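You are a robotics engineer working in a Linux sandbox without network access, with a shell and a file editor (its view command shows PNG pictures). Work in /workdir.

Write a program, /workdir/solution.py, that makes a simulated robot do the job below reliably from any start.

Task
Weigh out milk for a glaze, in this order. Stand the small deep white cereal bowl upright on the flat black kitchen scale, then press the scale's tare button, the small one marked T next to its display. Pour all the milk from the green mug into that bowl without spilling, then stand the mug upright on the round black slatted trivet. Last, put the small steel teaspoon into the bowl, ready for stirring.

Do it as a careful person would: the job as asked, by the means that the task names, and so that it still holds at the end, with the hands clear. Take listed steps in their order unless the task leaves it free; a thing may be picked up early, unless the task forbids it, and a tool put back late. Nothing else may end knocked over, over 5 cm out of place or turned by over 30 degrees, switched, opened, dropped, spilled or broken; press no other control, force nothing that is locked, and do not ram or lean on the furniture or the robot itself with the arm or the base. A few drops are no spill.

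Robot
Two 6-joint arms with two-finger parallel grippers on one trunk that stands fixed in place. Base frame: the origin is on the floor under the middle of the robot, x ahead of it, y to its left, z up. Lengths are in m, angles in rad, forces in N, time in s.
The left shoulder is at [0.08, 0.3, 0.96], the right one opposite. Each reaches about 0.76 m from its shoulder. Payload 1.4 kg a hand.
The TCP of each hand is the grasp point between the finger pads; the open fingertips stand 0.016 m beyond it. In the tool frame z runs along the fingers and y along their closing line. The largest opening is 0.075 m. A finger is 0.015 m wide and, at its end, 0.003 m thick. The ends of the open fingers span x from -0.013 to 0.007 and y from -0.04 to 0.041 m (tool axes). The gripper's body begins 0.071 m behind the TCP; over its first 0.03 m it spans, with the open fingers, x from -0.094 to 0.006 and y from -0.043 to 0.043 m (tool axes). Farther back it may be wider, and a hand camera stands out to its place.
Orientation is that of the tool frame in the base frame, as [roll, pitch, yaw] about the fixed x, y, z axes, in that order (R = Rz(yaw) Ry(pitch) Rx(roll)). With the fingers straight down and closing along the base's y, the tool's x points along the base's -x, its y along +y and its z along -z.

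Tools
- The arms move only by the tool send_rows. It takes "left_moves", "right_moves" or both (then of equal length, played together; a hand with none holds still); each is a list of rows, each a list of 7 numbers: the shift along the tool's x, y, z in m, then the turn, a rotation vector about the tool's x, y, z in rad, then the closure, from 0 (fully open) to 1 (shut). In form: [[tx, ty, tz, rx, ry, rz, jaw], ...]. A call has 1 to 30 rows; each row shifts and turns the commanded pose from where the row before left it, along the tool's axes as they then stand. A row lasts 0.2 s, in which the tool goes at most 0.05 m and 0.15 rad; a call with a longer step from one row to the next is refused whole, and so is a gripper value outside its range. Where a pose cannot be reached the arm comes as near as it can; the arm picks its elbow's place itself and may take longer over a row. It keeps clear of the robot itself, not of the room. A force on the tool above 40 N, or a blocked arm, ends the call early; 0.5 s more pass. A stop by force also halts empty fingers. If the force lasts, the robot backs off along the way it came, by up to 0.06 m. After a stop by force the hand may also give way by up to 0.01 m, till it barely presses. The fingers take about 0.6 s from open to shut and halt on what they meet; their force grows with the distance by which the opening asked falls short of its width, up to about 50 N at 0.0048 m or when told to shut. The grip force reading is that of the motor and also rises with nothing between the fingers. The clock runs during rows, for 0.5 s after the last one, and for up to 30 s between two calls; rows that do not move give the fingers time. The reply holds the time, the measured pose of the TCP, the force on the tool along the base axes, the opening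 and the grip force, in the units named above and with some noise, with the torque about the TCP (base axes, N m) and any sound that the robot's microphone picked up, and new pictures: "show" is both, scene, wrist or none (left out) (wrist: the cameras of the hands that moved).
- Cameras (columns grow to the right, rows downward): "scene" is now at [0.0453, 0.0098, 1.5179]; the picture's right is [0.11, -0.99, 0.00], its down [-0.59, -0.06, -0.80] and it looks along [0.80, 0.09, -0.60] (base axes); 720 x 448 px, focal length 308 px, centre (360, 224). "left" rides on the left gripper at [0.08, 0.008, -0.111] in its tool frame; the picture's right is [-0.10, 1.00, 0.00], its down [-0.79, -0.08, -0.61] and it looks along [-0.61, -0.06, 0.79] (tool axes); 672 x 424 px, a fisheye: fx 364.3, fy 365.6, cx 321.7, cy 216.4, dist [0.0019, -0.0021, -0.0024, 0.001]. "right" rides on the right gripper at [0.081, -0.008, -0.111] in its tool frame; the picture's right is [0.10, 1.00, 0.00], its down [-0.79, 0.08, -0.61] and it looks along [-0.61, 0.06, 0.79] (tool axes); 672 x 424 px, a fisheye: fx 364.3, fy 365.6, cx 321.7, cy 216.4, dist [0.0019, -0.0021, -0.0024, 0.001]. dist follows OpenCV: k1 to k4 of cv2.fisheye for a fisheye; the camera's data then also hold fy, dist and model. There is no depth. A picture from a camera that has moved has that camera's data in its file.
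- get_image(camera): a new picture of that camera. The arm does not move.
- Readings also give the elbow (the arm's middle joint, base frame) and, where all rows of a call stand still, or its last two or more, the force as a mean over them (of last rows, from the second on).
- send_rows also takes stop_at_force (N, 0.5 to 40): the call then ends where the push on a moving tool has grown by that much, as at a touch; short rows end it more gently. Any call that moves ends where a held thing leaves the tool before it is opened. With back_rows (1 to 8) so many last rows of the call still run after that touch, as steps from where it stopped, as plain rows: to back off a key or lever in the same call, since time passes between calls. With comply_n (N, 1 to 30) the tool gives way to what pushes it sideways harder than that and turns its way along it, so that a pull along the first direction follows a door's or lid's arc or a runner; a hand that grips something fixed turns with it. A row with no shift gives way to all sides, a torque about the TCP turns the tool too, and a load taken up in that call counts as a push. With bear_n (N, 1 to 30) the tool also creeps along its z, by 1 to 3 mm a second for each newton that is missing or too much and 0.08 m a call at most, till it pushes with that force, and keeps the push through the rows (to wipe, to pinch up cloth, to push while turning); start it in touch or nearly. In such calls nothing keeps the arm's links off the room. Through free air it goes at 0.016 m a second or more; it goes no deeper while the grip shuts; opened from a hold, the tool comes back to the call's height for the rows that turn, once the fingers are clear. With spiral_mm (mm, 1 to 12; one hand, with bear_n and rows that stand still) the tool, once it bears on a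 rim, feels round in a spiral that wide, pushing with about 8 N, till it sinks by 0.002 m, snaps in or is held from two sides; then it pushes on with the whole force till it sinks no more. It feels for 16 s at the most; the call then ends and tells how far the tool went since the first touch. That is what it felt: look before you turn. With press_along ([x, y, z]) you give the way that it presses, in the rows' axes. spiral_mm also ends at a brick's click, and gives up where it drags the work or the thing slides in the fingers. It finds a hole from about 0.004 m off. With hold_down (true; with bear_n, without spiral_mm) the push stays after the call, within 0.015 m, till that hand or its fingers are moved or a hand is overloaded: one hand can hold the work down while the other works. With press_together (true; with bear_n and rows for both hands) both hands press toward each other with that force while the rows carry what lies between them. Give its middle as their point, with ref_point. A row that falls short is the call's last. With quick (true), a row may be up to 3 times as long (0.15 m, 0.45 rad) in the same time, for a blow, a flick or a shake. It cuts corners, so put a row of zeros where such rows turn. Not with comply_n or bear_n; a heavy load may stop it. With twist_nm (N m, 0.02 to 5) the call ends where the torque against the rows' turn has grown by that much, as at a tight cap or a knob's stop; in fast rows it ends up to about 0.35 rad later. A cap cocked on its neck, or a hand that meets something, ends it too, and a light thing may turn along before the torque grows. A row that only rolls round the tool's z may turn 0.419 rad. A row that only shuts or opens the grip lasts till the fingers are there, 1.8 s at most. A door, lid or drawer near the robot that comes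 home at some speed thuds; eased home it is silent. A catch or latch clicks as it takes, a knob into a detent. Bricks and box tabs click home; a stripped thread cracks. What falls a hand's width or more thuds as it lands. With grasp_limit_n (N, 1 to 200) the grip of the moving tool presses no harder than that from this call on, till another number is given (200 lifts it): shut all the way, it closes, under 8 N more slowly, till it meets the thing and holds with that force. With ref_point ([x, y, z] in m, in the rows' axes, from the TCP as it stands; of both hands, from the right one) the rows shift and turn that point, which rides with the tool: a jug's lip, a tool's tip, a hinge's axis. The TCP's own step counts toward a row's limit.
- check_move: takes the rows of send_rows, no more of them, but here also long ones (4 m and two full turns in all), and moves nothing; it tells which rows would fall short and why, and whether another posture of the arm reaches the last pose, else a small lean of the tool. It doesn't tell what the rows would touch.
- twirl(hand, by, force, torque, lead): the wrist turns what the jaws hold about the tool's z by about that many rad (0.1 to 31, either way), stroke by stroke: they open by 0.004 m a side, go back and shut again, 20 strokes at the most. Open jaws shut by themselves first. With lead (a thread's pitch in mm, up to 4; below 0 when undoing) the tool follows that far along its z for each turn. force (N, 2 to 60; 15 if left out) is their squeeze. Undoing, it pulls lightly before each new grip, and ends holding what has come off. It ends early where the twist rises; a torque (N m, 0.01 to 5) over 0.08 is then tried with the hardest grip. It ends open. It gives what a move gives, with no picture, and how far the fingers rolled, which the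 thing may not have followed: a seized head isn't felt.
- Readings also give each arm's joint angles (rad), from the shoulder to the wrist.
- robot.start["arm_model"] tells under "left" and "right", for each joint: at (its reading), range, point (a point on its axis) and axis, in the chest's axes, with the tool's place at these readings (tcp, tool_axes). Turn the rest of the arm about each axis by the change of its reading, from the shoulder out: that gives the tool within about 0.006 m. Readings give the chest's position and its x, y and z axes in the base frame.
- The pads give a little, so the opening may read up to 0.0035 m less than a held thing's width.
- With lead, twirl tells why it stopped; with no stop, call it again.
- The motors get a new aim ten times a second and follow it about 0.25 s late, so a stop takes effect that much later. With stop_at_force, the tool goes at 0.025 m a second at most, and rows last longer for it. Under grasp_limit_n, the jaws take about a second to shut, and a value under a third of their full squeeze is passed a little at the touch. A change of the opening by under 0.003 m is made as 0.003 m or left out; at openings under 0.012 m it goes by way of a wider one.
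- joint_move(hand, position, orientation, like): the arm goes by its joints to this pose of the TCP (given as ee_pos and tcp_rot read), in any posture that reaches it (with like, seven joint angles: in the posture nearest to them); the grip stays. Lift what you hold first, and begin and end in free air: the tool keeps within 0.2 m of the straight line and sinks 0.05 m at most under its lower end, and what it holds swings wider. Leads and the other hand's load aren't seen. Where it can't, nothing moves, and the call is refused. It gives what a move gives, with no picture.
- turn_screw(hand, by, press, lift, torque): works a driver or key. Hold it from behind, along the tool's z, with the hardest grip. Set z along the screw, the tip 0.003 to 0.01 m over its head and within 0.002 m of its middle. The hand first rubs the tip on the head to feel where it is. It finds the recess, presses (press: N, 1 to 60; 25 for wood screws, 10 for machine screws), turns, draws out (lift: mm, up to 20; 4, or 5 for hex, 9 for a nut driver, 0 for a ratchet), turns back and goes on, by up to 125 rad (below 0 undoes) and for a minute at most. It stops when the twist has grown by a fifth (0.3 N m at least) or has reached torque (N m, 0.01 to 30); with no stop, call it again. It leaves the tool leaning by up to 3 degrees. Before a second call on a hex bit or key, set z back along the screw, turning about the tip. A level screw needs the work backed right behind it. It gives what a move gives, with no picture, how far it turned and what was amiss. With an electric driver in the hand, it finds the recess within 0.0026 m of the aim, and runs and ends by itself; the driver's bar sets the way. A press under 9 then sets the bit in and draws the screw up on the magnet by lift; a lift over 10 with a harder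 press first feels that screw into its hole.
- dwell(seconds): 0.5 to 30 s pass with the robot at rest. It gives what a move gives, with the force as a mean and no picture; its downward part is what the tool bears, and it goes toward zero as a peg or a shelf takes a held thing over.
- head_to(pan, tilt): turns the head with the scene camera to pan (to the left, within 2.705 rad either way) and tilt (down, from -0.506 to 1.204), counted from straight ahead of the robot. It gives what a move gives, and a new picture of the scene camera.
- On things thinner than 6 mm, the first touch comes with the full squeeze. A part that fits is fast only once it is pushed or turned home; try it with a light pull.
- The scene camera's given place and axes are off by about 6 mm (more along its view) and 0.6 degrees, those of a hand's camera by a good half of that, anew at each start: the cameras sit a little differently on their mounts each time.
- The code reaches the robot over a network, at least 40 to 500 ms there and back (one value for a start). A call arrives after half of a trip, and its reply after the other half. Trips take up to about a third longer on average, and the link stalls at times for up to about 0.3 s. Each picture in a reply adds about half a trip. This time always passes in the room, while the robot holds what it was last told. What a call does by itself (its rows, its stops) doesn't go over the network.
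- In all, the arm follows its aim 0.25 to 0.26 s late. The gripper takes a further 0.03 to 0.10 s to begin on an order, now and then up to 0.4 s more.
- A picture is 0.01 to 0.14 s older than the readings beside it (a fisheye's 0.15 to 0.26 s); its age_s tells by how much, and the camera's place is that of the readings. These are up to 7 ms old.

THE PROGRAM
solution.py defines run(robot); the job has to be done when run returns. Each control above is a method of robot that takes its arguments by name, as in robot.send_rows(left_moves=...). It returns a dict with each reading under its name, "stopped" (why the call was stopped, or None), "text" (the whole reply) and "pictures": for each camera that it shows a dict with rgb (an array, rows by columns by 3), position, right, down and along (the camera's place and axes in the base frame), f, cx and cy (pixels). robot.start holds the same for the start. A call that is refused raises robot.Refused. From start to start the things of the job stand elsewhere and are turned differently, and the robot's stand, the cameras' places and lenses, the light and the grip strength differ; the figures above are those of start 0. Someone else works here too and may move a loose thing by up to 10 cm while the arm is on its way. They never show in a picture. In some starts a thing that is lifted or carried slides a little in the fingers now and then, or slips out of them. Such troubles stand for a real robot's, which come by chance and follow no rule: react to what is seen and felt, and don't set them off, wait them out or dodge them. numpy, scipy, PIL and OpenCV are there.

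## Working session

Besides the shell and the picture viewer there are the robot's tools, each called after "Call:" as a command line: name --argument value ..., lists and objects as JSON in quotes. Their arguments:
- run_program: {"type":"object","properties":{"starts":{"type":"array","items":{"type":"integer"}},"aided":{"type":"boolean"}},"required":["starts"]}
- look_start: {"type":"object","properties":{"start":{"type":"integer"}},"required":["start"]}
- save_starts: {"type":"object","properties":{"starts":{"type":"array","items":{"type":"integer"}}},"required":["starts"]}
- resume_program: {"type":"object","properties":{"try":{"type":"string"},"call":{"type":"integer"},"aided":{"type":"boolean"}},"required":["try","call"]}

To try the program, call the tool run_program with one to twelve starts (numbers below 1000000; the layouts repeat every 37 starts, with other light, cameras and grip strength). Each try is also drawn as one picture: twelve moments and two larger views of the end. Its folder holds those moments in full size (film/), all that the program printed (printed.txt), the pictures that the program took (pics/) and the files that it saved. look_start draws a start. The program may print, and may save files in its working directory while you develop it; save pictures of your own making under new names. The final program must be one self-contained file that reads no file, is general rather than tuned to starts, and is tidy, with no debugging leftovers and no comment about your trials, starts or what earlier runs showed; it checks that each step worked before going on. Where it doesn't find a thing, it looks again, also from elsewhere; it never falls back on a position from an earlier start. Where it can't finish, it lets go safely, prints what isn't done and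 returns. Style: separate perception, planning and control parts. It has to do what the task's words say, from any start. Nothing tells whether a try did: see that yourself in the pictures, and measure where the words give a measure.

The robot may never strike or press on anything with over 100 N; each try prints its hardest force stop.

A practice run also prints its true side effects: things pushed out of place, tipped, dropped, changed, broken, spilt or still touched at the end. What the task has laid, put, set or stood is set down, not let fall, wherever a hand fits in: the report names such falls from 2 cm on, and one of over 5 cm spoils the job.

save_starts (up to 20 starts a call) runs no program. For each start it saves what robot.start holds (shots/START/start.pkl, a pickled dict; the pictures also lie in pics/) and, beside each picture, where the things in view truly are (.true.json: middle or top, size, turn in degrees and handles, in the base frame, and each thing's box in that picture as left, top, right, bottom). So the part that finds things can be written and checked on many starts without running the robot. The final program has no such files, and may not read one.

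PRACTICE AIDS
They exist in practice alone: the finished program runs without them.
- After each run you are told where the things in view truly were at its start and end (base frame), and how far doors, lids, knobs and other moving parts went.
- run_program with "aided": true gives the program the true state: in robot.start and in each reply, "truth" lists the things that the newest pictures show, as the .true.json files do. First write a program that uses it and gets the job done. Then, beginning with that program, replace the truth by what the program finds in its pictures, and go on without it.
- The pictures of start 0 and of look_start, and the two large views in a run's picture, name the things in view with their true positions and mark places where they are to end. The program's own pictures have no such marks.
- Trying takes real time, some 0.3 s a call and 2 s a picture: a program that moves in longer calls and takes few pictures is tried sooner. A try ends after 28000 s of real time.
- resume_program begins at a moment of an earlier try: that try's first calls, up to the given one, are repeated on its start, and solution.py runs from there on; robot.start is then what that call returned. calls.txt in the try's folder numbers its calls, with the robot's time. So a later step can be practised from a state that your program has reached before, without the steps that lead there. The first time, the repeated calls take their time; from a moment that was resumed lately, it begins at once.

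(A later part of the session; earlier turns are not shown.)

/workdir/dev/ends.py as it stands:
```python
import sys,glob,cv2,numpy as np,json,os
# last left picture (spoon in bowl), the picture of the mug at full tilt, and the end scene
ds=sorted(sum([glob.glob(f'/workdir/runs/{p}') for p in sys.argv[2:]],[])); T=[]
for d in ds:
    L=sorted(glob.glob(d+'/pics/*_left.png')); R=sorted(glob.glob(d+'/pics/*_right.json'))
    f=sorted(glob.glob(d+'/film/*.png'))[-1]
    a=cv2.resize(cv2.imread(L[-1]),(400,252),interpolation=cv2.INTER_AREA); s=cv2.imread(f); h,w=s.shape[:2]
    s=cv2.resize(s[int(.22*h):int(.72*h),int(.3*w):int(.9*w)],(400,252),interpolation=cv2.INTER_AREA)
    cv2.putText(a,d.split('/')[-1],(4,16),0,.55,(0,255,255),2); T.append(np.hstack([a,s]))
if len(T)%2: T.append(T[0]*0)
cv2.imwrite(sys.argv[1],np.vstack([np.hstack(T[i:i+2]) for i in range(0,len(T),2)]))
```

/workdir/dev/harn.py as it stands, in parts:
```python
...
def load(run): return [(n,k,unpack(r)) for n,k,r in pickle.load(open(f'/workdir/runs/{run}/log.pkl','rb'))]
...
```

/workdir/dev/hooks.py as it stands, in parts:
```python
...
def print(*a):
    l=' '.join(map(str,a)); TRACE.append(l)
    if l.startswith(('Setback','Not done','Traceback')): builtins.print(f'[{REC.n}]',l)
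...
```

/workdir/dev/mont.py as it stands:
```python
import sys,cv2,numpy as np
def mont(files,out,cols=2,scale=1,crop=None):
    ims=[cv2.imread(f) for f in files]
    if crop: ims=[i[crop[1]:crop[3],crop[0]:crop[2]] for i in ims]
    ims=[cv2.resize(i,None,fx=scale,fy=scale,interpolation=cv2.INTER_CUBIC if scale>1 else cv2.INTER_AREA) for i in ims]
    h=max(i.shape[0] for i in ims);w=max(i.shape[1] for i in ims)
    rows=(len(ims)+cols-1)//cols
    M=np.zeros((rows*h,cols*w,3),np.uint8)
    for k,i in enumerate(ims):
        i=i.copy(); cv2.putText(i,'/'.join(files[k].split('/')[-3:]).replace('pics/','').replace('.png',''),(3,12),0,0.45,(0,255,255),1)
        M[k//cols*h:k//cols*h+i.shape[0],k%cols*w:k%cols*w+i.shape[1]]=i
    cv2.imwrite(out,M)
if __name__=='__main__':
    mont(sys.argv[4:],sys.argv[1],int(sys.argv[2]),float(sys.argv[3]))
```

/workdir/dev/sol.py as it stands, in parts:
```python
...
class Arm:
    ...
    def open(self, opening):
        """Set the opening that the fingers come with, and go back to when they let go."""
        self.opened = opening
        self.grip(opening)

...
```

View /tmp/m.png

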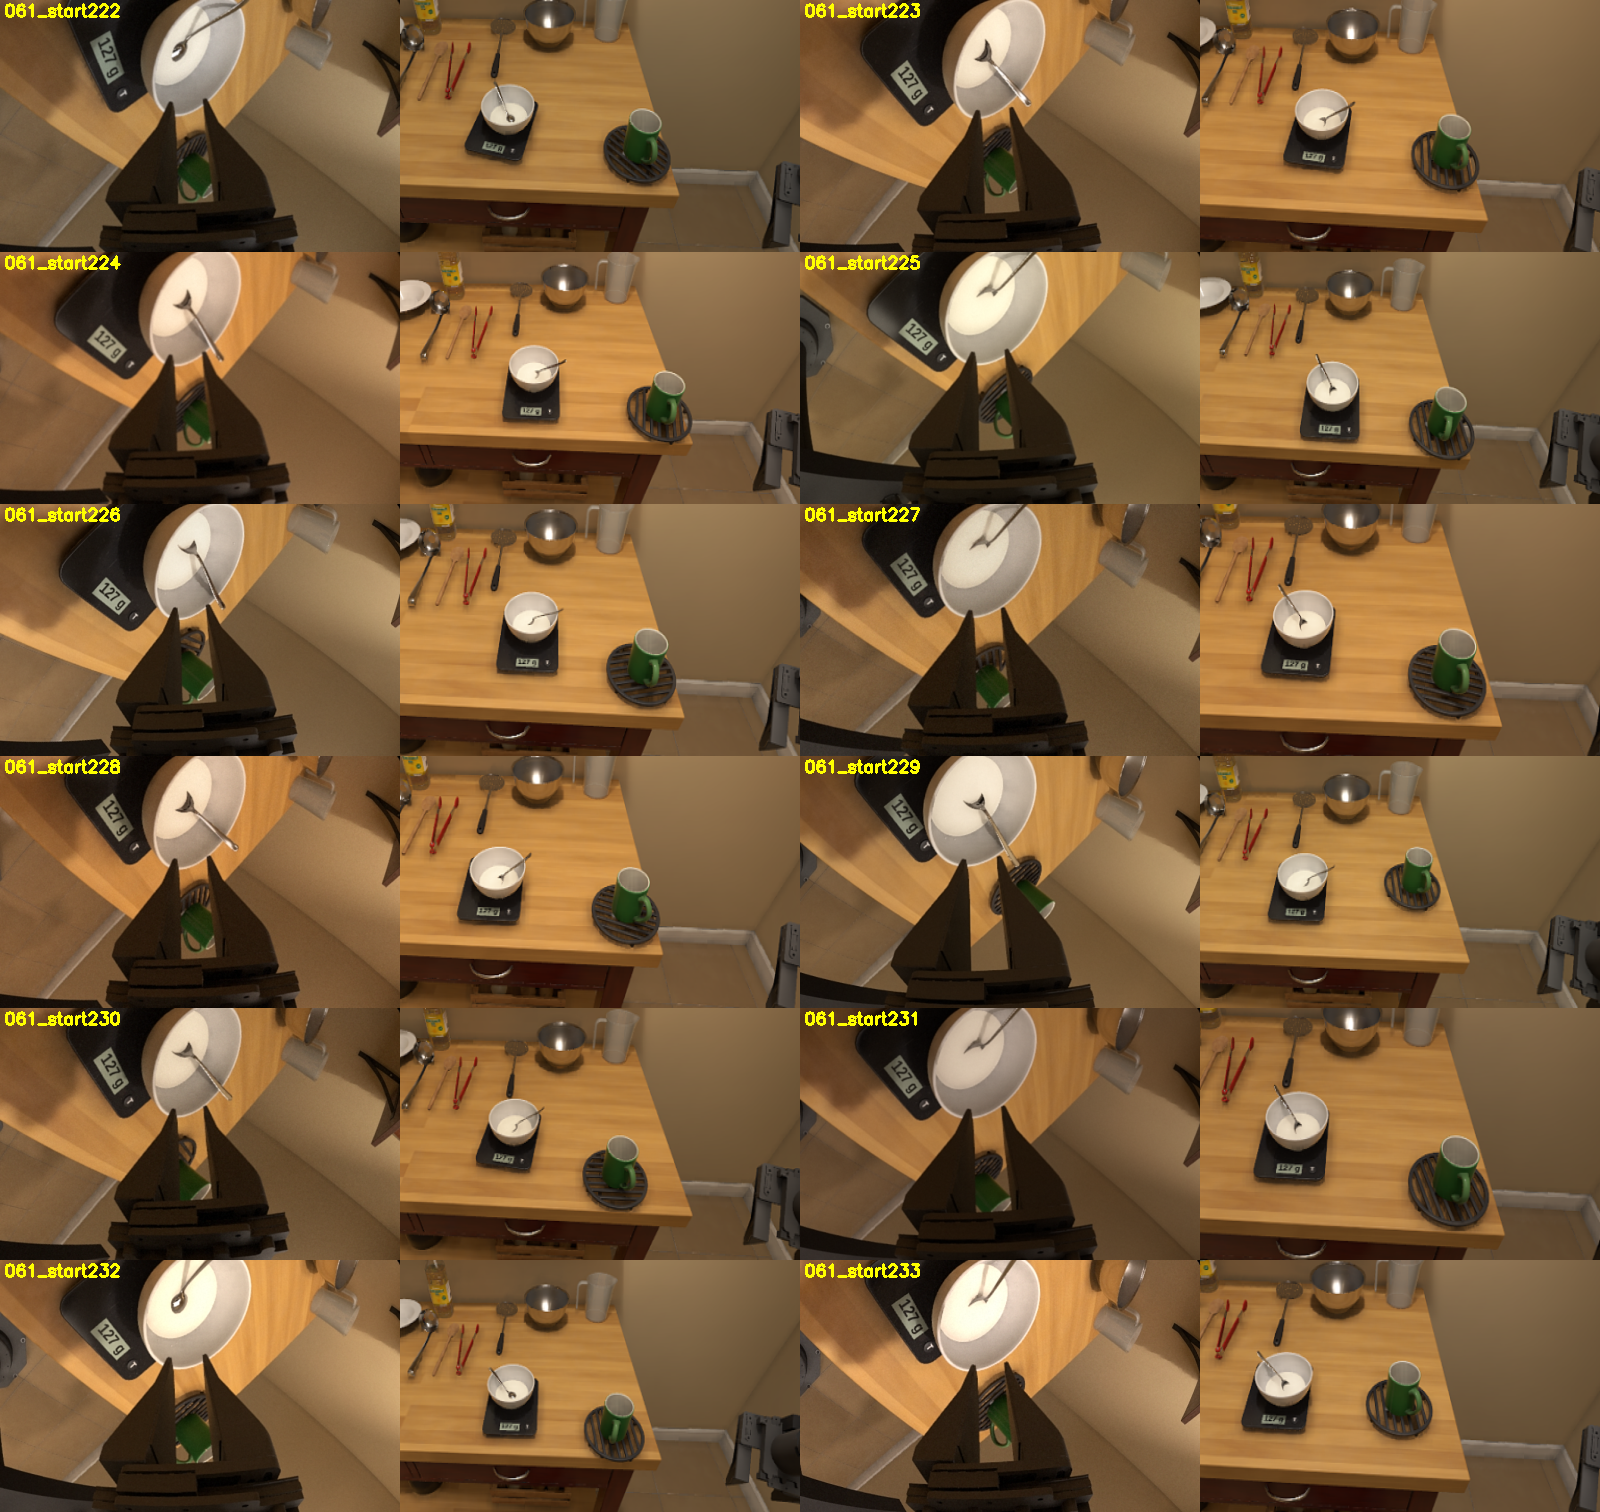

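```bash
cd /workdir && awk '{printf "%s:%s:%s ", $1,$2,$4} END{print ""}' runs/061_start231/calls.txt | fold -w 220; grep -vn "send_rows$\|dwell$\|get_image$\|head_to$\|joint_move$" runs/061_start231/calls.txt | head; ls runs/061_start231/pics | grep png | tr '\n' ' '; echo; ls runs/061_start222/pics | grep png | tail -12 | tr '\n' ' '
```

```text
1:2.6:send_rows 2:3.8:joint_move 3:6.4:send_rows 4:7.7:joint_move 5:9.3:head_to 6:14.8:send_rows 7:16.4:dwell 8:16.9:get_image 9:20.7:send_rows 10:22.3:send_rows 11:23.9:dwell 12:24.4:get_image 13:26.4:send_rows 14:31.1:
send_rows 15:32.7:send_rows 16:34.3:dwell 17:34.8:get_image 18:37.6:send_rows 19:39.2:send_rows 20:40.8:dwell 21:41.2:get_image 22:43.6:send_rows 23:45.2:send_rows 24:46.9:send_rows 25:48.5:send_rows 26:52.1:send_rows 27
:53.8:dwell 28:54.2:get_image 29:55.0:get_image 30:60.9:send_rows 31:62.5:send_rows 32:64.1:dwell 33:64.6:get_image 34:65.5:get_image 35:67.6:send_rows 36:69.7:send_rows 37:72.6:send_rows 38:74.2:send_rows 39:77.2:send_r
ows 40:81.8:send_rows 41:83.0:joint_move 42:84.7:send_rows 43:86.2:head_to 44:89.9:send_rows 45:91.5:dwell 46:92.0:get_image 47:94.1:send_rows 48:100.0:send_rows 49:101.6:dwell 50:102.2:get_image 51:104.9:send_rows 52:10
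6.5:send_rows 53:108.1:dwell 54:108.7:get_image 55:111.0:send_rows 56:114.3:send_rows 57:118.3:send_rows 58:119.9:dwell 59:120.4:get_image 60:124.1:send_rows 61:125.3:joint_move 62:127.3:send_rows 63:129.0:head_to 64:134
.9:send_rows 65:136.6:dwell 66:137.1:get_image 67:144.6:send_rows 68:146.0:send_rows 69:147.6:dwell 70:148.2:get_image 71:150.1:send_rows 72:153.8:send_rows 73:155.4:send_rows 74:157.1:dwell 75:157.6:get_image 76:160.2:s
end_rows 77:161.8:send_rows 78:163.3:send_rows 79:164.9:send_rows 80:166.5:dwell 81:166.9:get_image 82:169.2:send_rows 83:170.9:send_rows 84:172.5:send_rows 85:174.2:send_rows 86:175.6:send_rows 87:177.2:dwell 88:177.7:g
et_image 89:179.5:send_rows 90:183.1:send_rows 91:184.7:dwell 92:185.2:get_image 93:186.0:get_image 94:188.9:send_rows 95:190.4:dwell 96:191.0:get_image 97:191.8:get_image 98:196.2:send_rows 99:197.7:send_rows 100:200.8:
send_rows 101:202.5:send_rows 102:203.8:joint_move 103:205.2:send_rows 104:208.2:send_rows 105:209.5:joint_move 106:211.0:head_to 107:212.9:dwell 108:213.4:get_image 109:214.3:get_image 110:217.1:send_rows 111:218.8:dwel
l 112:219.4:get_image 113:220.2:get_image 114:224.1:send_rows 115:225.7:dwell 116:226.1:get_image 117:226.9:get_image 118:230.8:send_rows 119:232.4:dwell 120:232.9:get_image 121:233.7:get_image 122:239.2:send_rows 123:24
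3.2:dwell 124:244.8:dwell 125:245.3:get_image 126:251.3:send_rows 127:253.7:send_rows 128:257.2:send_rows 129:258.8:dwell 130:259.3:get_image 131:262.9:send_rows 132:264.2:joint_move 133:265.8:dwell 134:266.3:get_image 1
35:267.1:get_image 136:269.9:send_rows 137:274.7:send_rows 138:276.4:send_rows 139:278.0:dwell 140:278.5:get_image 141:279.3:get_image 142:281.5:send_rows 143:283.6:send_rows 144:286.1:send_rows 145:287.8:send_rows 146:2
90.8:send_rows 147:292.4:send_rows 148:295.3:send_rows 149:296.5:joint_move 150:298.1:send_rows 151:299.6:head_to 152:301.4:head_to 153:306.6:send_rows 154:308.2:dwell 155:308.7:get_image 156:311.0:send_rows 157:313.2:se
nd_rows 158:314.9:send_rows 159:316.5:send_rows 160:318.2:send_rows 161:320.5:send_rows 162:322.3:send_rows 163:323.9:send_rows 164:326.8:send_rows 165:331.6:send_rows 166:338.9:send_rows 167:340.9:send_rows 168:343.1:se
nd_rows 169:344.7:dwell 170:345.3:get_image 171:346.1:get_image 172:349.0:send_rows 173:350.6:send_rows 174:352.2:dwell 175:352.6:get_image 176:353.4:get_image 177:356.3:send_rows 178:357.9:send_rows 179:361.4:send_rows 
180:366.4:send_rows 181:368.0:dwell 182:368.5:get_image 183:373.8:send_rows 184:375.0:joint_move 
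000_left.png 000_right.png 000_scene.png 006_scene.png 010_left.png 015_left.png 022_left.png 027_left.png 036_left.png 037_scene.png 042_left.png 043_scene.png 054_scene.png 058_left.png 063_left.png 068_left.png 074_left.png 080_scene.png 084_right.png 089_right.png 095_right.png 102_right.png 110_right.png 115_right.png 116_scene.png 119_right.png 120_scene.png 130_scene.png 132_right.png 133_scene.png 136_right.png 137_scene.png 140_right.png 141_scene.png 144_right.png 145_scene.png 149_right.png 155_left.png 160_right.png 161_scene.png 166_right.png 167_scene.png 178_scene.png 179_scene.png 182_left.png 199_left.png 200_scene.png 204_left.png 205_scene.png 211_left.png 
183_right.png 184_scene.png 189_right.png 190_scene.png 200_scene.png 201_scene.png 204_left.png 221_left.png 222_scene.png 226_left.png 227_scene.png 234_left.png 
```

View /workdir/runs/061_start231/film.png

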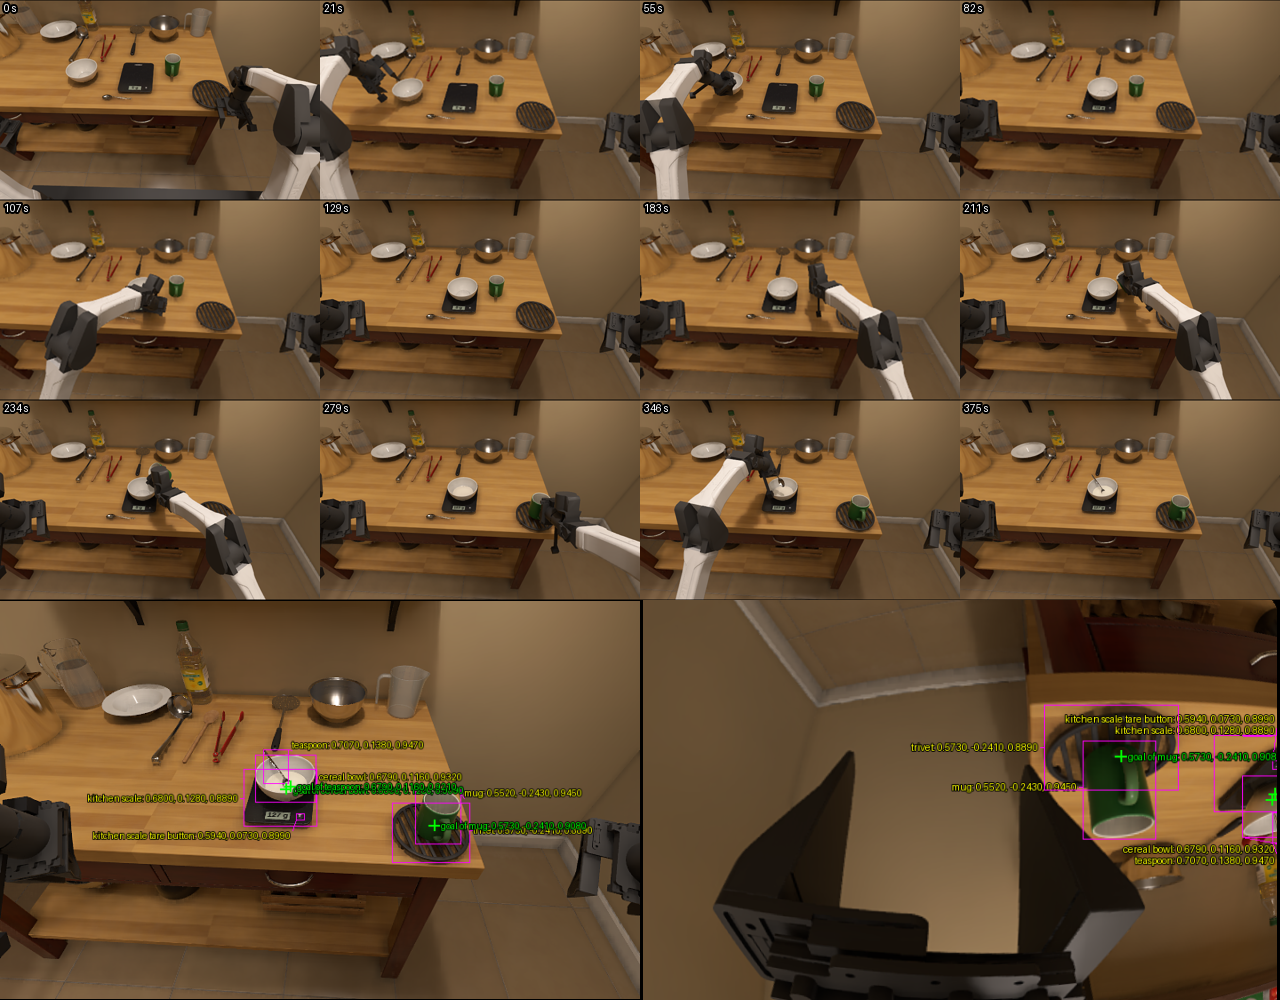

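```bash
cd /workdir && R=runs/061_start231/pics; S=runs/061_start222/pics; python dev/mont.py /tmp/m.png 3 0.8 $R/115_right.png $R/119_right.png $R/120_scene.png $R/132_right.png $R/133_scene.png $R/137_scene.png $S/221_left.png $S/226_left.png $S/227_scene.png; python - <<'P'
import json
for n in ('115','119','132','136','140'):
    print(n, json.load(open(f'/workdir/runs/061_start231/pics/{n}_right.json')))
P
```

```text
115 {'position': [0.5412, -0.0611, 0.9493], 'right': [-0.0381, 0.9944, -0.0984], 'down': [-0.2427, 0.0863, 0.9662], 'along': [0.9694, 0.0606, 0.2381], 'f': 364.3, 'cx': 321.7, 'cy': 216.4, 'fy': 365.6, 'dist': [0.0019, -0.0021, -0.0024, 0.001], 'model': 'fisheye', 'age_s': 0.176}
119 {'position': [0.5561, -0.1086, 0.9373], 'right': [-0.4364, 0.8898, -0.1332], 'down': [-0.2635, 0.0152, 0.9646], 'along': [0.8603, 0.456, 0.2278], 'f': 364.3, 'cx': 321.7, 'cy': 216.4, 'fy': 365.6, 'dist': [0.0019, -0.0021, -0.0024, 0.001], 'model': 'fisheye', 'age_s': 0.163}
132 {'position': [0.5464, -0.0974, 0.9843], 'right': [-0.415, 0.7601, -0.5001], 'down': [-0.3529, 0.3722, 0.8585], 'along': [0.8386, 0.5328, 0.1138], 'f': 364.3, 'cx': 321.7, 'cy': 216.4, 'fy': 365.6, 'dist': [0.0019, -0.0021, -0.0024, 0.001], 'model': 'fisheye', 'age_s': 0.186}
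136 {'position': [0.5586, -0.1083, 0.9387], 'right': [-0.4571, 0.8812, -0.1206], 'down': [-0.2397, 0.0085, 0.9708], 'along': [0.8565, 0.4726, 0.2074], 'f': 364.3, 'cx': 321.7, 'cy': 216.4, 'fy': 365.6, 'dist': [0.0019, -0.0021, -0.0024, 0.001], 'model': 'fisheye', 'age_s': 0.17}
140 {'position': [0.5633, -0.0884, 0.9853], 'right': [-0.3701, 0.7901, -0.4885], 'down': [-0.442, 0.3128, 0.8408], 'along': [0.8171, 0.5271, 0.2335], 'f': 364.3, 'cx': 321.7, 'cy': 216.4, 'fy': 365.6, 'dist': [0.0019, -0.0021, -0.0024, 0.001], 'model': 'fisheye', 'age_s': 0.178}
```

View /tmp/m.png

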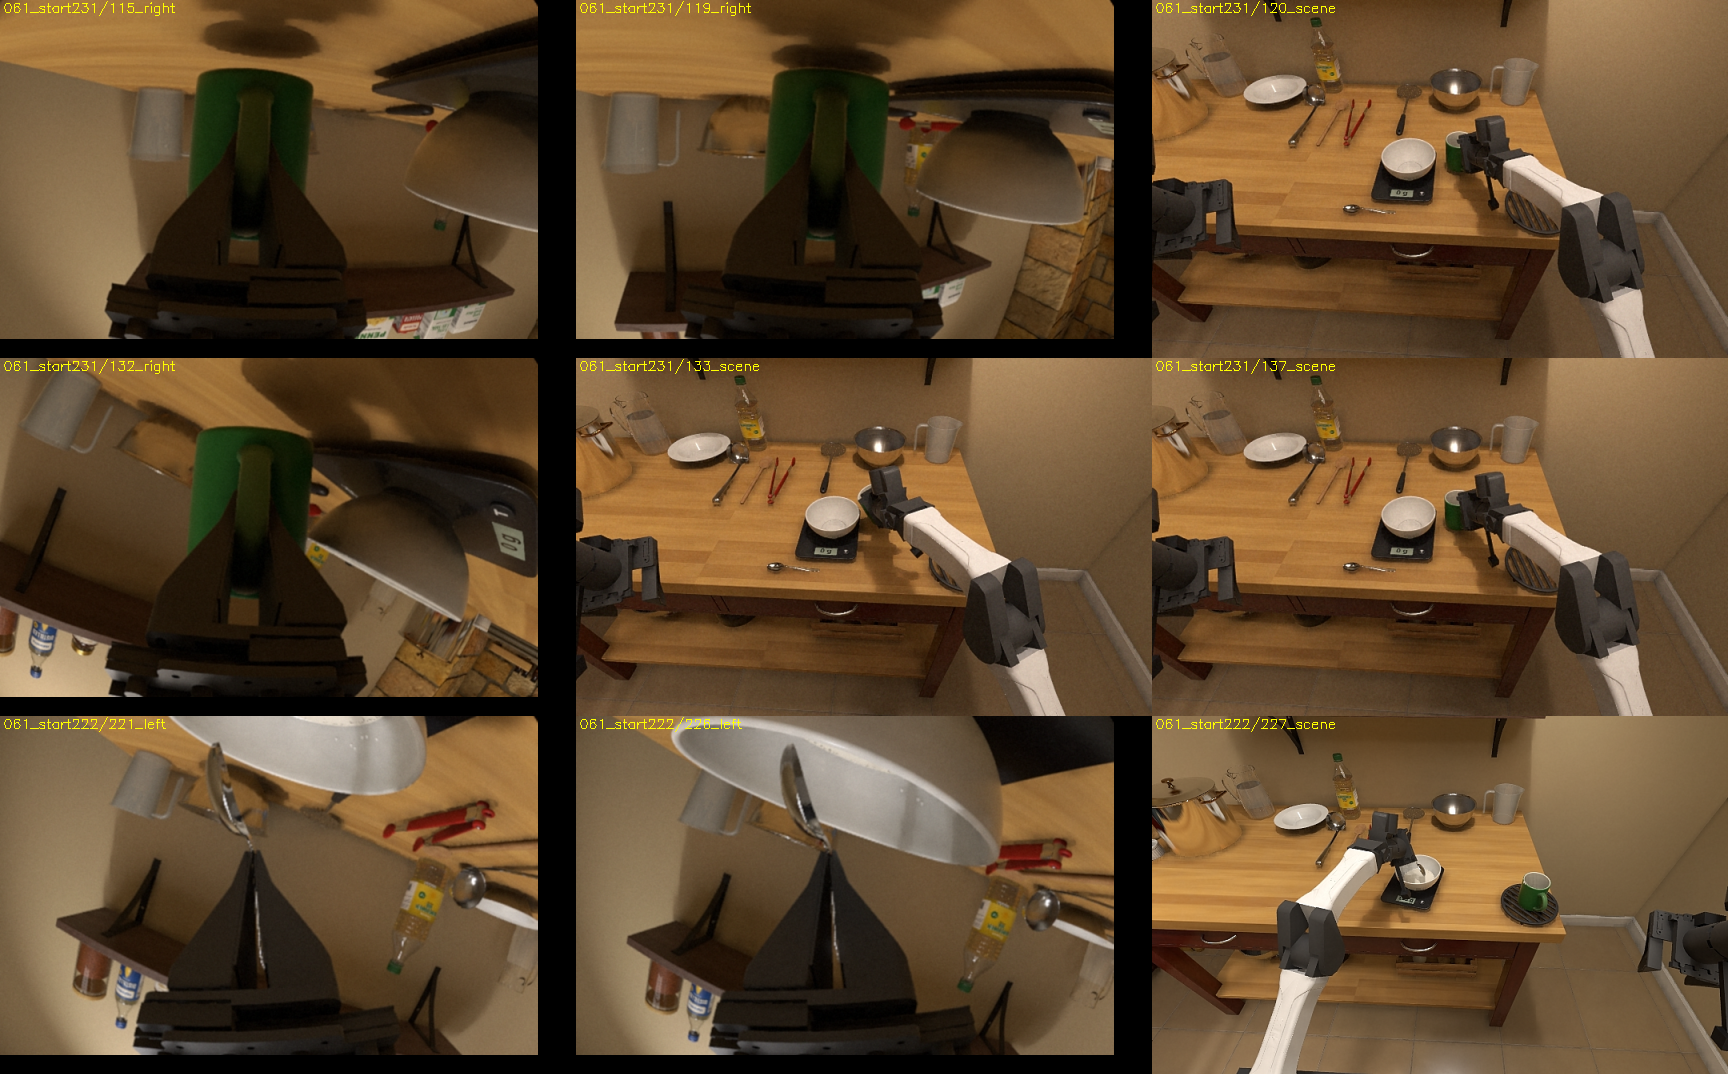

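Call:
run_program --starts '[234,235,236,237,238,239,240,241,242,243,244,245]'

```text
start 234: the program ran to its end; ended at 402 s after 202 calls; force stops 0; side effects: none; picture: runs/062_start234/film.png
truly, at the start (base frame, m): cereal bowl middle [0.7, 0.228, 0.914], turned -170.0 degrees; kitchen scale middle [0.68, 0.015, 0.889], turned -90.0 degrees; kitchen scale tare button middle [0.594, -0.04, 0.899], slid to -0.0 (shut 0.0, open 0.002); mug middle [0.667, -0.145, 0.927], turned 14.0 degrees; trivet middle [0.58, -0.313, 0.889], turned -179.0 degrees; teaspoon middle [0.535, 0.197, 0.887], turned -68.0 degrees; cutlery drawer middle [0.731, 0.049, 0.725], slid to 0.0 (shut 0.0, open 0.4)
truly, at the end (base frame, m): cereal bowl middle [0.681, 0.018, 0.932], turned 167.0 degrees; kitchen scale middle [0.68, 0.015, 0.889], turned -90.0 degrees; kitchen scale tare button middle [0.594, -0.04, 0.899], slid to -0.0 (shut 0.0, open 0.002); mug middle [0.56, -0.313, 0.945], turned -168.0 degrees; trivet middle [0.58, -0.313, 0.889], turned -179.0 degrees; teaspoon middle [0.717, 0.03, 0.947], turned -148.0 degrees
truly, parts that move: kitchen scale tare button slides from 0 (shut) to 2 (open) mm: -0 at the start, -0 to 1.5 on the way, -0 at the end; cutlery drawer slides from 0 (shut) to 400 (open) mm: 0 at the start, 0 to 0 on the way, 0 at the end

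start 235: the program ran to its end; ended at 382 s after 214 calls; force stops 0; side effects: none; picture: runs/062_start235/film.png
truly, at the start (base frame, m): cereal bowl middle [0.649, 0.264, 0.914], turned -93.0 degrees; kitchen scale middle [0.68, 0.056, 0.889], turned -90.0 degrees; kitchen scale tare button middle [0.594, 0.001, 0.899], slid to -0.0 (shut 0.0, open 0.002); mug middle [0.551, -0.101, 0.927], turned 12.0 degrees; trivet middle [0.6, -0.274, 0.889], turned 0.0 degrees; teaspoon middle [0.527, 0.148, 0.887], turned 77.0 degrees; cutlery drawer middle [0.731, 0.099, 0.725], slid to 0.0 (shut 0.0, open 0.4)
truly, at the end (base frame, m): cereal bowl middle [0.697, 0.055, 0.932], turned -109.0 degrees; kitchen scale middle [0.68, 0.056, 0.889], turned -90.0 degrees; kitchen scale tare button middle [0.594, 0.001, 0.899], slid to -0.0 (shut 0.0, open 0.002); mug middle [0.578, -0.271, 0.945], turned 173.0 degrees; trivet middle [0.6, -0.274, 0.889], turned 0.0 degrees; teaspoon middle [0.699, 0.024, 0.946], turned 85.0 degrees
truly, parts that move: kitchen scale tare button slides from 0 (shut) to 2 (open) mm: -0 at the start, -0 to 1.1 on the way, -0 at the end; cutlery drawer slides from 0 (shut) to 400 (open) mm: 0 at the start, 0 to 0 on the way, 0 at the end
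Setback: the bowl is not where it was.

start 236: the program ran to its end; ended at 393 s after 235 calls; force stops 0; side effects: none; picture: runs/062_start236/film.png
truly, at the start (base frame, m): cereal bowl middle [0.627, 0.37, 0.914], turned -12.0 degrees; kitchen scale middle [0.674, 0.14, 0.889], turned -95.0 degrees; kitchen scale tare button middle [0.584, 0.092, 0.899], slid to -0.0 (shut 0.0, open 0.002); mug middle [0.732, -0.111, 0.927], turned 12.0 degrees; trivet middle [0.551, -0.23, 0.889], turned 0.0 degrees; teaspoon middle [0.491, 0.18, 0.887], turned 90.0 degrees
truly, at the end (base frame, m): cereal bowl middle [0.668, 0.126, 0.932], turned -47.0 degrees; kitchen scale middle [0.674, 0.14, 0.889], turned -95.0 degrees; kitchen scale tare button middle [0.584, 0.092, 0.899], slid to -0.0 (shut 0.0, open 0.002); mug middle [0.531, -0.23, 0.945], turned 178.0 degrees; trivet middle [0.551, -0.23, 0.889], turned 0.0 degrees; teaspoon middle [0.67, 0.089, 0.947], turned 89.0 degrees
truly, parts that move: kitchen scale tare button slides from 0 (shut) to 2 (open) mm: -0 at the start, -0 to 0.8 on the way, -0 at the end; cutlery drawer slides from 0 (shut) to 400 (open) mm: 0 at the start, 0 to 0 on the way, 0 at the end
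Setback: the bowl is not where it was.

start 237: the program ran to its end; ended at 369 s after 219 calls; force stops 0; side effects: none; picture: runs/062_start237/film.png
truly, at the start (base frame, m): cereal bowl middle [0.589, 0.373, 0.914], turned -85.0 degrees; kitchen scale middle [0.673, 0.108, 0.889], turned -111.0 degrees; kitchen scale tare button middle [0.573, 0.087, 0.899], slid to -0.0 (shut 0.0, open 0.002); mug middle [0.712, -0.076, 0.927], turned 4.0 degrees; trivet middle [0.598, -0.255, 0.889], turned 30.0 degrees; teaspoon middle [0.49, 0.18, 0.887], turned 90.0 degrees
truly, at the end (base frame, m): cereal bowl middle [0.684, 0.097, 0.932], turned -117.0 degrees; kitchen scale middle [0.673, 0.108, 0.889], turned -111.0 degrees; kitchen scale tare button middle [0.573, 0.087, 0.899], slid to -0.0 (shut 0.0, open 0.002); mug middle [0.58, -0.264, 0.945], turned -162.0 degrees; trivet middle [0.598, -0.255, 0.889], turned 30.0 degrees; teaspoon middle [0.712, 0.118, 0.947], turned -138.0 degrees
truly, parts that move: kitchen scale tare button slides from 0 (shut) to 2 (open) mm: -0 at the start, -0 to 1.1 on the way, -0 at the end; cutlery drawer slides from 0 (shut) to 400 (open) mm: 0 at the start, 0 to 0 on the way, 0 at the end

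start 238: the program ran to its end; ended at 334 s after 202 calls; force stops 0; side effects: none; picture: runs/062_start238/film.png
truly, at the start (base frame, m): cereal bowl middle [0.653, 0.349, 0.914], turned -8.0 degrees; kitchen scale middle [0.704, 0.098, 0.889], turned -103.0 degrees; kitchen scale tare button middle [0.608, 0.064, 0.899], slid to -0.0 (shut 0.0, open 0.002); mug middle [0.74, -0.091, 0.927], turned 2.0 degrees; trivet middle [0.557, -0.266, 0.889], turned 171.0 degrees; teaspoon middle [0.511, 0.245, 0.887], turned -72.0 degrees
truly, at the end (base frame, m): cereal bowl middle [0.702, 0.083, 0.932], turned -28.0 degrees; kitchen scale middle [0.704, 0.098, 0.889], turned -103.0 degrees; kitchen scale tare button middle [0.608, 0.064, 0.899], slid to -0.0 (shut 0.0, open 0.002); mug middle [0.534, -0.268, 0.945], turned -171.0 degrees; trivet middle [0.557, -0.266, 0.889], turned 171.0 degrees; teaspoon middle [0.724, 0.104, 0.946], turned -124.0 degrees
truly, parts that move: kitchen scale tare button slides from 0 (shut) to 2 (open) mm: -0 at the start, -0 to 1 on the way, -0 at the end; cutlery drawer slides from 0 (shut) to 400 (open) mm: 0 at the start, 0 to 0 on the way, 0 at the end

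start 239: the program ran to its end; ended at 325 s after 202 calls; force stops 0; side effects: none; picture: runs/062_start239/film.png
truly, at the start (base frame, m): cereal bowl middle [0.68, 0.401, 0.914], turned -21.0 degrees; kitchen scale middle [0.68, 0.194, 0.889], turned -90.0 degrees; kitchen scale tare button middle [0.594, 0.139, 0.899], slid to -0.0 (shut 0.0, open 0.002); mug middle [0.62, 0.032, 0.927], turned 1.0 degrees; trivet middle [0.745, -0.147, 0.889], turned -131.0 degrees; teaspoon middle [0.554, 0.403, 0.887], turned -92.0 degrees
truly, at the end (base frame, m): cereal bowl middle [0.674, 0.173, 0.932], turned -42.0 degrees; kitchen scale middle [0.68, 0.194, 0.889], turned -90.0 degrees; kitchen scale tare button middle [0.594, 0.139, 0.899], slid to -0.0 (shut 0.0, open 0.002); mug middle [0.726, -0.139, 0.945], turned 164.0 degrees; trivet middle [0.745, -0.147, 0.889], turned -131.0 degrees; teaspoon middle [0.701, 0.196, 0.947], turned -130.0 degrees
truly, parts that move: kitchen scale tare button slides from 0 (shut) to 2 (open) mm: -0 at the start, -0 to 1.9 on the way, -0 at the end; cutlery drawer slides from 0 (shut) to 400 (open) mm: 0 at the start, 0 to 0 on the way, 0 at the end

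start 240: the program ran to its end; ended at 370 s after 231 calls; force stops 0; side effects: none; picture: runs/062_start240/film.png
truly, at the start (base frame, m): cereal bowl middle [0.679, 0.306, 0.914], turned 83.0 degrees; kitchen scale middle [0.713, 0.105, 0.889], turned -84.0 degrees; kitchen scale tare button middle [0.633, 0.042, 0.899], slid to -0.0 (shut 0.0, open 0.002); mug middle [0.751, -0.079, 0.927], turned 29.0 degrees; trivet middle [0.622, -0.285, 0.889], turned 161.0 degrees; teaspoon middle [0.551, 0.124, 0.887], turned 76.0 degrees; cutlery drawer middle [0.731, 0.049, 0.725], slid to 0.0 (shut 0.0, open 0.4)
truly, at the end (base frame, m): cereal bowl middle [0.702, 0.086, 0.932], turned 53.0 degrees; kitchen scale middle [0.713, 0.105, 0.889], turned -84.0 degrees; kitchen scale tare button middle [0.633, 0.042, 0.899], slid to -0.0 (shut 0.0, open 0.002); mug middle [0.599, -0.285, 0.945], turned -173.0 degrees; trivet middle [0.622, -0.285, 0.889], turned 161.0 degrees; teaspoon middle [0.705, 0.05, 0.947], turned 84.0 degrees
truly, parts that move: kitchen scale tare button slides from 0 (shut) to 2 (open) mm: -0 at the start, -0 to 0.5 on the way, -0 at the end; cutlery drawer slides from 0 (shut) to 400 (open) mm: 0 at the start, 0 to 0 on the way, 0 at the end

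start 241: the program ran to its end; ended at 391 s after 228 calls; force stops 0; side effects: none; picture: runs/062_start241/film.png
truly, at the start (base frame, m): cereal bowl middle [0.66, 0.358, 0.914], turned -77.0 degrees; kitchen scale middle [0.68, 0.126, 0.889], turned -90.0 degrees; kitchen scale tare button middle [0.594, 0.071, 0.899], slid to -0.0 (shut 0.0, open 0.002); mug middle [0.798, -0.072, 0.927], turned 92.0 degrees; trivet middle [0.662, -0.257, 0.889], turned 165.0 degrees; teaspoon middle [0.521, 0.236, 0.887], turned -97.0 degrees
truly, at the end (base frame, m): cereal bowl middle [0.676, 0.117, 0.932], turned -106.0 degrees; kitchen scale middle [0.68, 0.126, 0.889], turned -90.0 degrees; kitchen scale tare button middle [0.594, 0.071, 0.899], slid to -0.0 (shut 0.0, open 0.002); mug middle [0.644, -0.248, 0.945], turned 163.0 degrees; trivet middle [0.662, -0.257, 0.889], turned 165.0 degrees; teaspoon middle [0.704, 0.135, 0.946], turned -134.0 degrees
truly, parts that move: kitchen scale tare button slides from 0 (shut) to 2 (open) mm: -0 at the start, -0 to 2 on the way, -0 at the end; cutlery drawer slides from 0 (shut) to 400 (open) mm: 0 at the start, 0 to 0 on the way, 0 at the end

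start 242: the program ran to its end; ended at 342 s after 172 calls; force stops 0; side effects: none; picture: runs/062_start242/film.png
truly, at the start (base frame, m): cereal bowl middle [0.659, 0.408, 0.914], turned -117.0 degrees; kitchen scale middle [0.68, 0.153, 0.889], turned -90.0 degrees; kitchen scale tare button middle [0.594, 0.098, 0.899], slid to -0.0 (shut 0.0, open 0.002); mug middle [0.697, 0.014, 0.927], turned -178.0 degrees; trivet middle [0.571, -0.224, 0.889], turned 119.0 degrees; teaspoon middle [0.503, 0.239, 0.887], turned -98.0 degrees
truly, at the end (base frame, m): cereal bowl middle [0.672, 0.134, 0.932], turned -145.0 degrees; kitchen scale middle [0.68, 0.153, 0.889], turned -90.0 degrees; kitchen scale tare button middle [0.594, 0.098, 0.899], slid to -0.0 (shut 0.0, open 0.002); mug middle [0.55, -0.226, 0.945], turned -170.0 degrees; trivet middle [0.571, -0.224, 0.889], turned 119.0 degrees; teaspoon middle [0.702, 0.155, 0.947], turned -133.0 degrees
truly, parts that move: kitchen scale tare button slides from 0 (shut) to 2 (open) mm: -0 at the start, -0 to 0.4 on the way, -0 at the end; cutlery drawer slides from 0 (shut) to 400 (open) mm: 0 at the start, 0 to 0 on the way, 0 at the end

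start 243: the program ran to its end; ended at 422 s after 228 calls; force stops 0; side effects: none; picture: runs/062_start243/film.png
truly, at the start (base frame, m): cereal bowl middle [0.629, 0.447, 0.914], turned 102.0 degrees; kitchen scale middle [0.696, 0.147, 0.889], turned -98.0 degrees; kitchen scale tare button middle [0.603, 0.105, 0.899], slid to -0.0 (shut 0.0, open 0.002); mug middle [0.72, -0.014, 0.927], turned 5.0 degrees; trivet middle [0.69, -0.232, 0.889], turned 14.0 degrees; teaspoon middle [0.545, 0.207, 0.887], turned 89.0 degrees
truly, at the end (base frame, m): cereal bowl middle [0.687, 0.125, 0.932], turned 68.0 degrees; kitchen scale middle [0.696, 0.147, 0.889], turned -98.0 degrees; kitchen scale tare button middle [0.603, 0.105, 0.899], slid to -0.0 (shut 0.0, open 0.002); mug middle [0.669, -0.234, 0.945], turned -159.0 degrees; trivet middle [0.69, -0.232, 0.889], turned 13.0 degrees; teaspoon middle [0.701, 0.089, 0.948], turned 108.0 degrees
truly, parts that move: kitchen scale tare button slides from 0 (shut) to 2 (open) mm: -0 at the start, -0 to 1.5 on the way, -0 at the end; cutlery drawer slides from 0 (shut) to 400 (open) mm: 0 at the start, 0 to 0 on the way, 0 at the end

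start 244: the program ran to its end; ended at 416 s after 232 calls; force stops 0; side effects: none; picture: runs/062_start244/film.png
truly, at the start (base frame, m): cereal bowl middle [0.601, 0.35, 0.914], turned -114.0 degrees; kitchen scale middle [0.636, 0.05, 0.889], turned -90.0 degrees; kitchen scale tare button middle [0.55, -0.005, 0.899], slid to -0.0 (shut 0.0, open 0.002); mug middle [0.665, -0.116, 0.927], turned 11.0 degrees; trivet middle [0.63, -0.282, 0.889], turned -90.0 degrees; teaspoon middle [0.496, 0.13, 0.887], turned 90.0 degrees
truly, at the end (base frame, m): cereal bowl middle [0.652, 0.043, 0.932], turned -150.0 degrees; kitchen scale middle [0.636, 0.05, 0.889], turned -90.0 degrees; kitchen scale tare button middle [0.55, -0.005, 0.899], slid to -0.0 (shut 0.0, open 0.002); mug middle [0.612, -0.288, 0.945], turned -164.0 degrees; trivet middle [0.63, -0.282, 0.889], turned -90.0 degrees; teaspoon middle [0.662, 0.011, 0.946], turned 93.0 degrees
truly, parts that move: kitchen scale tare button slides from 0 (shut) to 2 (open) mm: -0 at the start, -0 to 1.5 on the way, -0 at the end; cutlery drawer slides from 0 (shut) to 400 (open) mm: 0 at the start, 0 to 0 on the way, 0 at the end
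Setback: send_rows was stopped: stopped in row 9 (left hand): the held thing left the tool; the commanded pose is now the measured one.

start 245: the program ran to its end; ended at 417 s after 229 calls; force stops 0; side effects: none; picture: runs/062_start245/film.png
truly, at the start (base frame, m): cereal bowl middle [0.637, 0.356, 0.914], turned 138.0 degrees; kitchen scale middle [0.68, 0.12, 0.889], turned -90.0 degrees; kitchen scale tare button middle [0.594, 0.065, 0.899], slid to -0.0 (shut 0.0, open 0.002); mug middle [0.673, -0.03, 0.927], turned 14.0 degrees; trivet middle [0.6, -0.21, 0.889], turned 0.0 degrees; teaspoon middle [0.504, 0.108, 0.887], turned 94.0 degrees
truly, at the end (base frame, m): cereal bowl middle [0.68, 0.112, 0.932], turned 117.0 degrees; kitchen scale middle [0.68, 0.12, 0.889], turned -90.0 degrees; kitchen scale tare button middle [0.594, 0.065, 0.899], slid to -0.0 (shut 0.0, open 0.002); mug middle [0.584, -0.218, 0.945], turned -159.0 degrees; trivet middle [0.6, -0.21, 0.889], turned 0.0 degrees; teaspoon middle [0.716, 0.102, 0.947], turned 159.0 degrees
truly, parts that move: kitchen scale tare button slides from 0 (shut) to 2 (open) mm: -0 at the start, -0 to 1.3 on the way, -0 at the end; cutlery drawer slides from 0 (shut) to 400 (open) mm: 0 at the start, 0 to 0 on the way, 0 at the end
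Setback: send_rows was stopped: stopped in row 7 (left hand): the held thing left the tool; the commanded pose is now the measured one.
```

```bash
cd /workdir && python dev/ends.py /tmp/m.png '062_*'; for s in 244 245; do echo $s; awk '{printf "%s:%s:%s ", $1,$2,substr($4,1,4)} END{print ""}' runs/062_start$s/calls.txt | fold -w 220 | tail -7; ls runs/062_start$s/pics | grep png | tail -22 | tr '\n' ' '; echo; done
```

```text
244
.9:send 145:262.2:send 146:263.5:dwel 147:263.7:get_ 148:267.2:send 149:268.1:join 150:269.4:dwel 151:269.5:get_ 152:269.9:get_ 153:272.2:send 154:276.3:send 155:277.6:send 156:278.9:dwel 157:279.1:get_ 158:279.4:get_ 15
9:281.1:send 160:282.8:send 161:284.9:send 162:287.2:send 163:289.9:send 164:292.4:send 165:293.3:join 166:294.6:send 167:295.8:head 168:297.1:head 169:302.3:send 170:303.6:dwel 171:303.8:get_ 172:305.8:send 173:307.6:se
nd 174:308.9:send 175:310.2:send 176:312.2:send 177:313.4:send 178:314.8:send 179:316.3:send 180:317.6:send 181:320.4:send 182:321.7:send 183:324.4:send 184:328.7:send 185:329.6:join 186:331.1:send 187:332.2:send 188:334
.9:send 189:336.2:send 190:337.1:join 191:338.2:send 192:339.4:head 193:344.4:send 194:345.7:dwel 195:345.9:get_ 196:352.4:send 197:353.6:dwel 198:353.8:get_ 199:357.7:send 200:358.6:join 201:359.8:head 202:364.8:send 20
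3:366.1:dwel 204:366.3:get_ 205:368.2:send 206:370.2:send 207:372.1:send 208:373.4:send 209:375.1:send 210:376.4:send 211:377.7:send 212:379.0:send 213:381.5:send 214:388.5:send 215:390.4:send 216:391.7:dwel 217:391.9:ge
t_ 218:392.3:get_ 219:394.7:send 220:396.0:send 221:397.3:send 222:398.6:dwel 223:398.8:get_ 224:399.1:get_ 225:401.6:send 226:402.9:send 227:406.0:send 228:408.5:send 229:409.8:dwel 230:410.0:get_ 231:415.1:send 232:416
.0:join 
160_scene.png 163_right.png 164_scene.png 168_right.png 175_left.png 180_right.png 181_scene.png 186_right.png 187_scene.png 197_scene.png 198_scene.png 201_left.png 224_scene.png 227_left.png 230_left.png 234_scene.png 237_left.png 251_left.png 252_scene.png 257_left.png 258_scene.png 264_left.png 
245
d 130:230.6:dwel 131:230.8:get_ 132:231.2:get_ 133:234.7:send 134:236.0:dwel 135:236.4:get_ 136:236.8:get_ 137:241.9:send 138:245.7:dwel 139:247.0:dwel 140:247.2:get_ 141:252.8:send 142:256.9:send 143:258.2:send 144:261.
6:send 145:262.9:dwel 146:263.1:get_ 147:266.5:send 148:267.4:join 149:268.7:dwel 150:268.9:get_ 151:269.3:get_ 152:271.7:send 153:275.6:send 154:277.0:send 155:278.3:dwel 156:278.5:get_ 157:278.9:get_ 158:280.4:send 159
:282.1:send 160:284.5:send 161:285.8:send 162:288.6:send 163:291.3:send 164:292.3:join 165:293.6:send 166:294.8:head 167:296.1:head 168:301.2:send 169:302.5:dwel 170:302.7:get_ 171:304.6:send 172:307.0:send 173:308.9:sen
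d 174:310.2:send 175:311.8:send 176:313.1:send 177:314.4:send 178:317.0:send 179:322.0:send 180:323.4:send 181:326.2:send 182:329.9:send 183:330.9:join 184:332.4:send 185:333.5:send 186:336.3:send 187:337.6:send 188:338.
5:join 189:339.6:send 190:340.9:head 191:345.7:send 192:347.1:dwel 193:347.3:get_ 194:353.9:send 195:355.2:dwel 196:355.4:get_ 197:359.2:send 198:360.1:join 199:361.3:head 200:365.9:send 201:367.2:dwel 202:367.4:get_ 203
:369.7:send 204:371.6:send 205:373.6:send 206:374.9:send 207:376.4:send 208:378.1:send 209:379.4:send 210:382.0:send 211:384.2:send 212:389.0:send 213:391.0:send 214:392.3:dwel 215:392.5:get_ 216:393.1:get_ 217:395.7:sen
d 218:397.0:send 219:398.3:dwel 220:398.5:get_ 221:398.9:get_ 222:401.6:send 223:402.9:send 224:406.1:send 225:409.8:send 226:411.1:dwel 227:411.3:get_ 228:416.3:send 229:417.2:join 
158_scene.png 161_right.png 162_scene.png 166_right.png 173_left.png 178_right.png 179_scene.png 184_right.png 185_scene.png 195_scene.png 196_scene.png 199_left.png 221_scene.png 224_left.png 227_left.png 231_scene.png 234_left.png 248_left.png 249_scene.png 253_left.png 254_scene.png 260_left.png 
```

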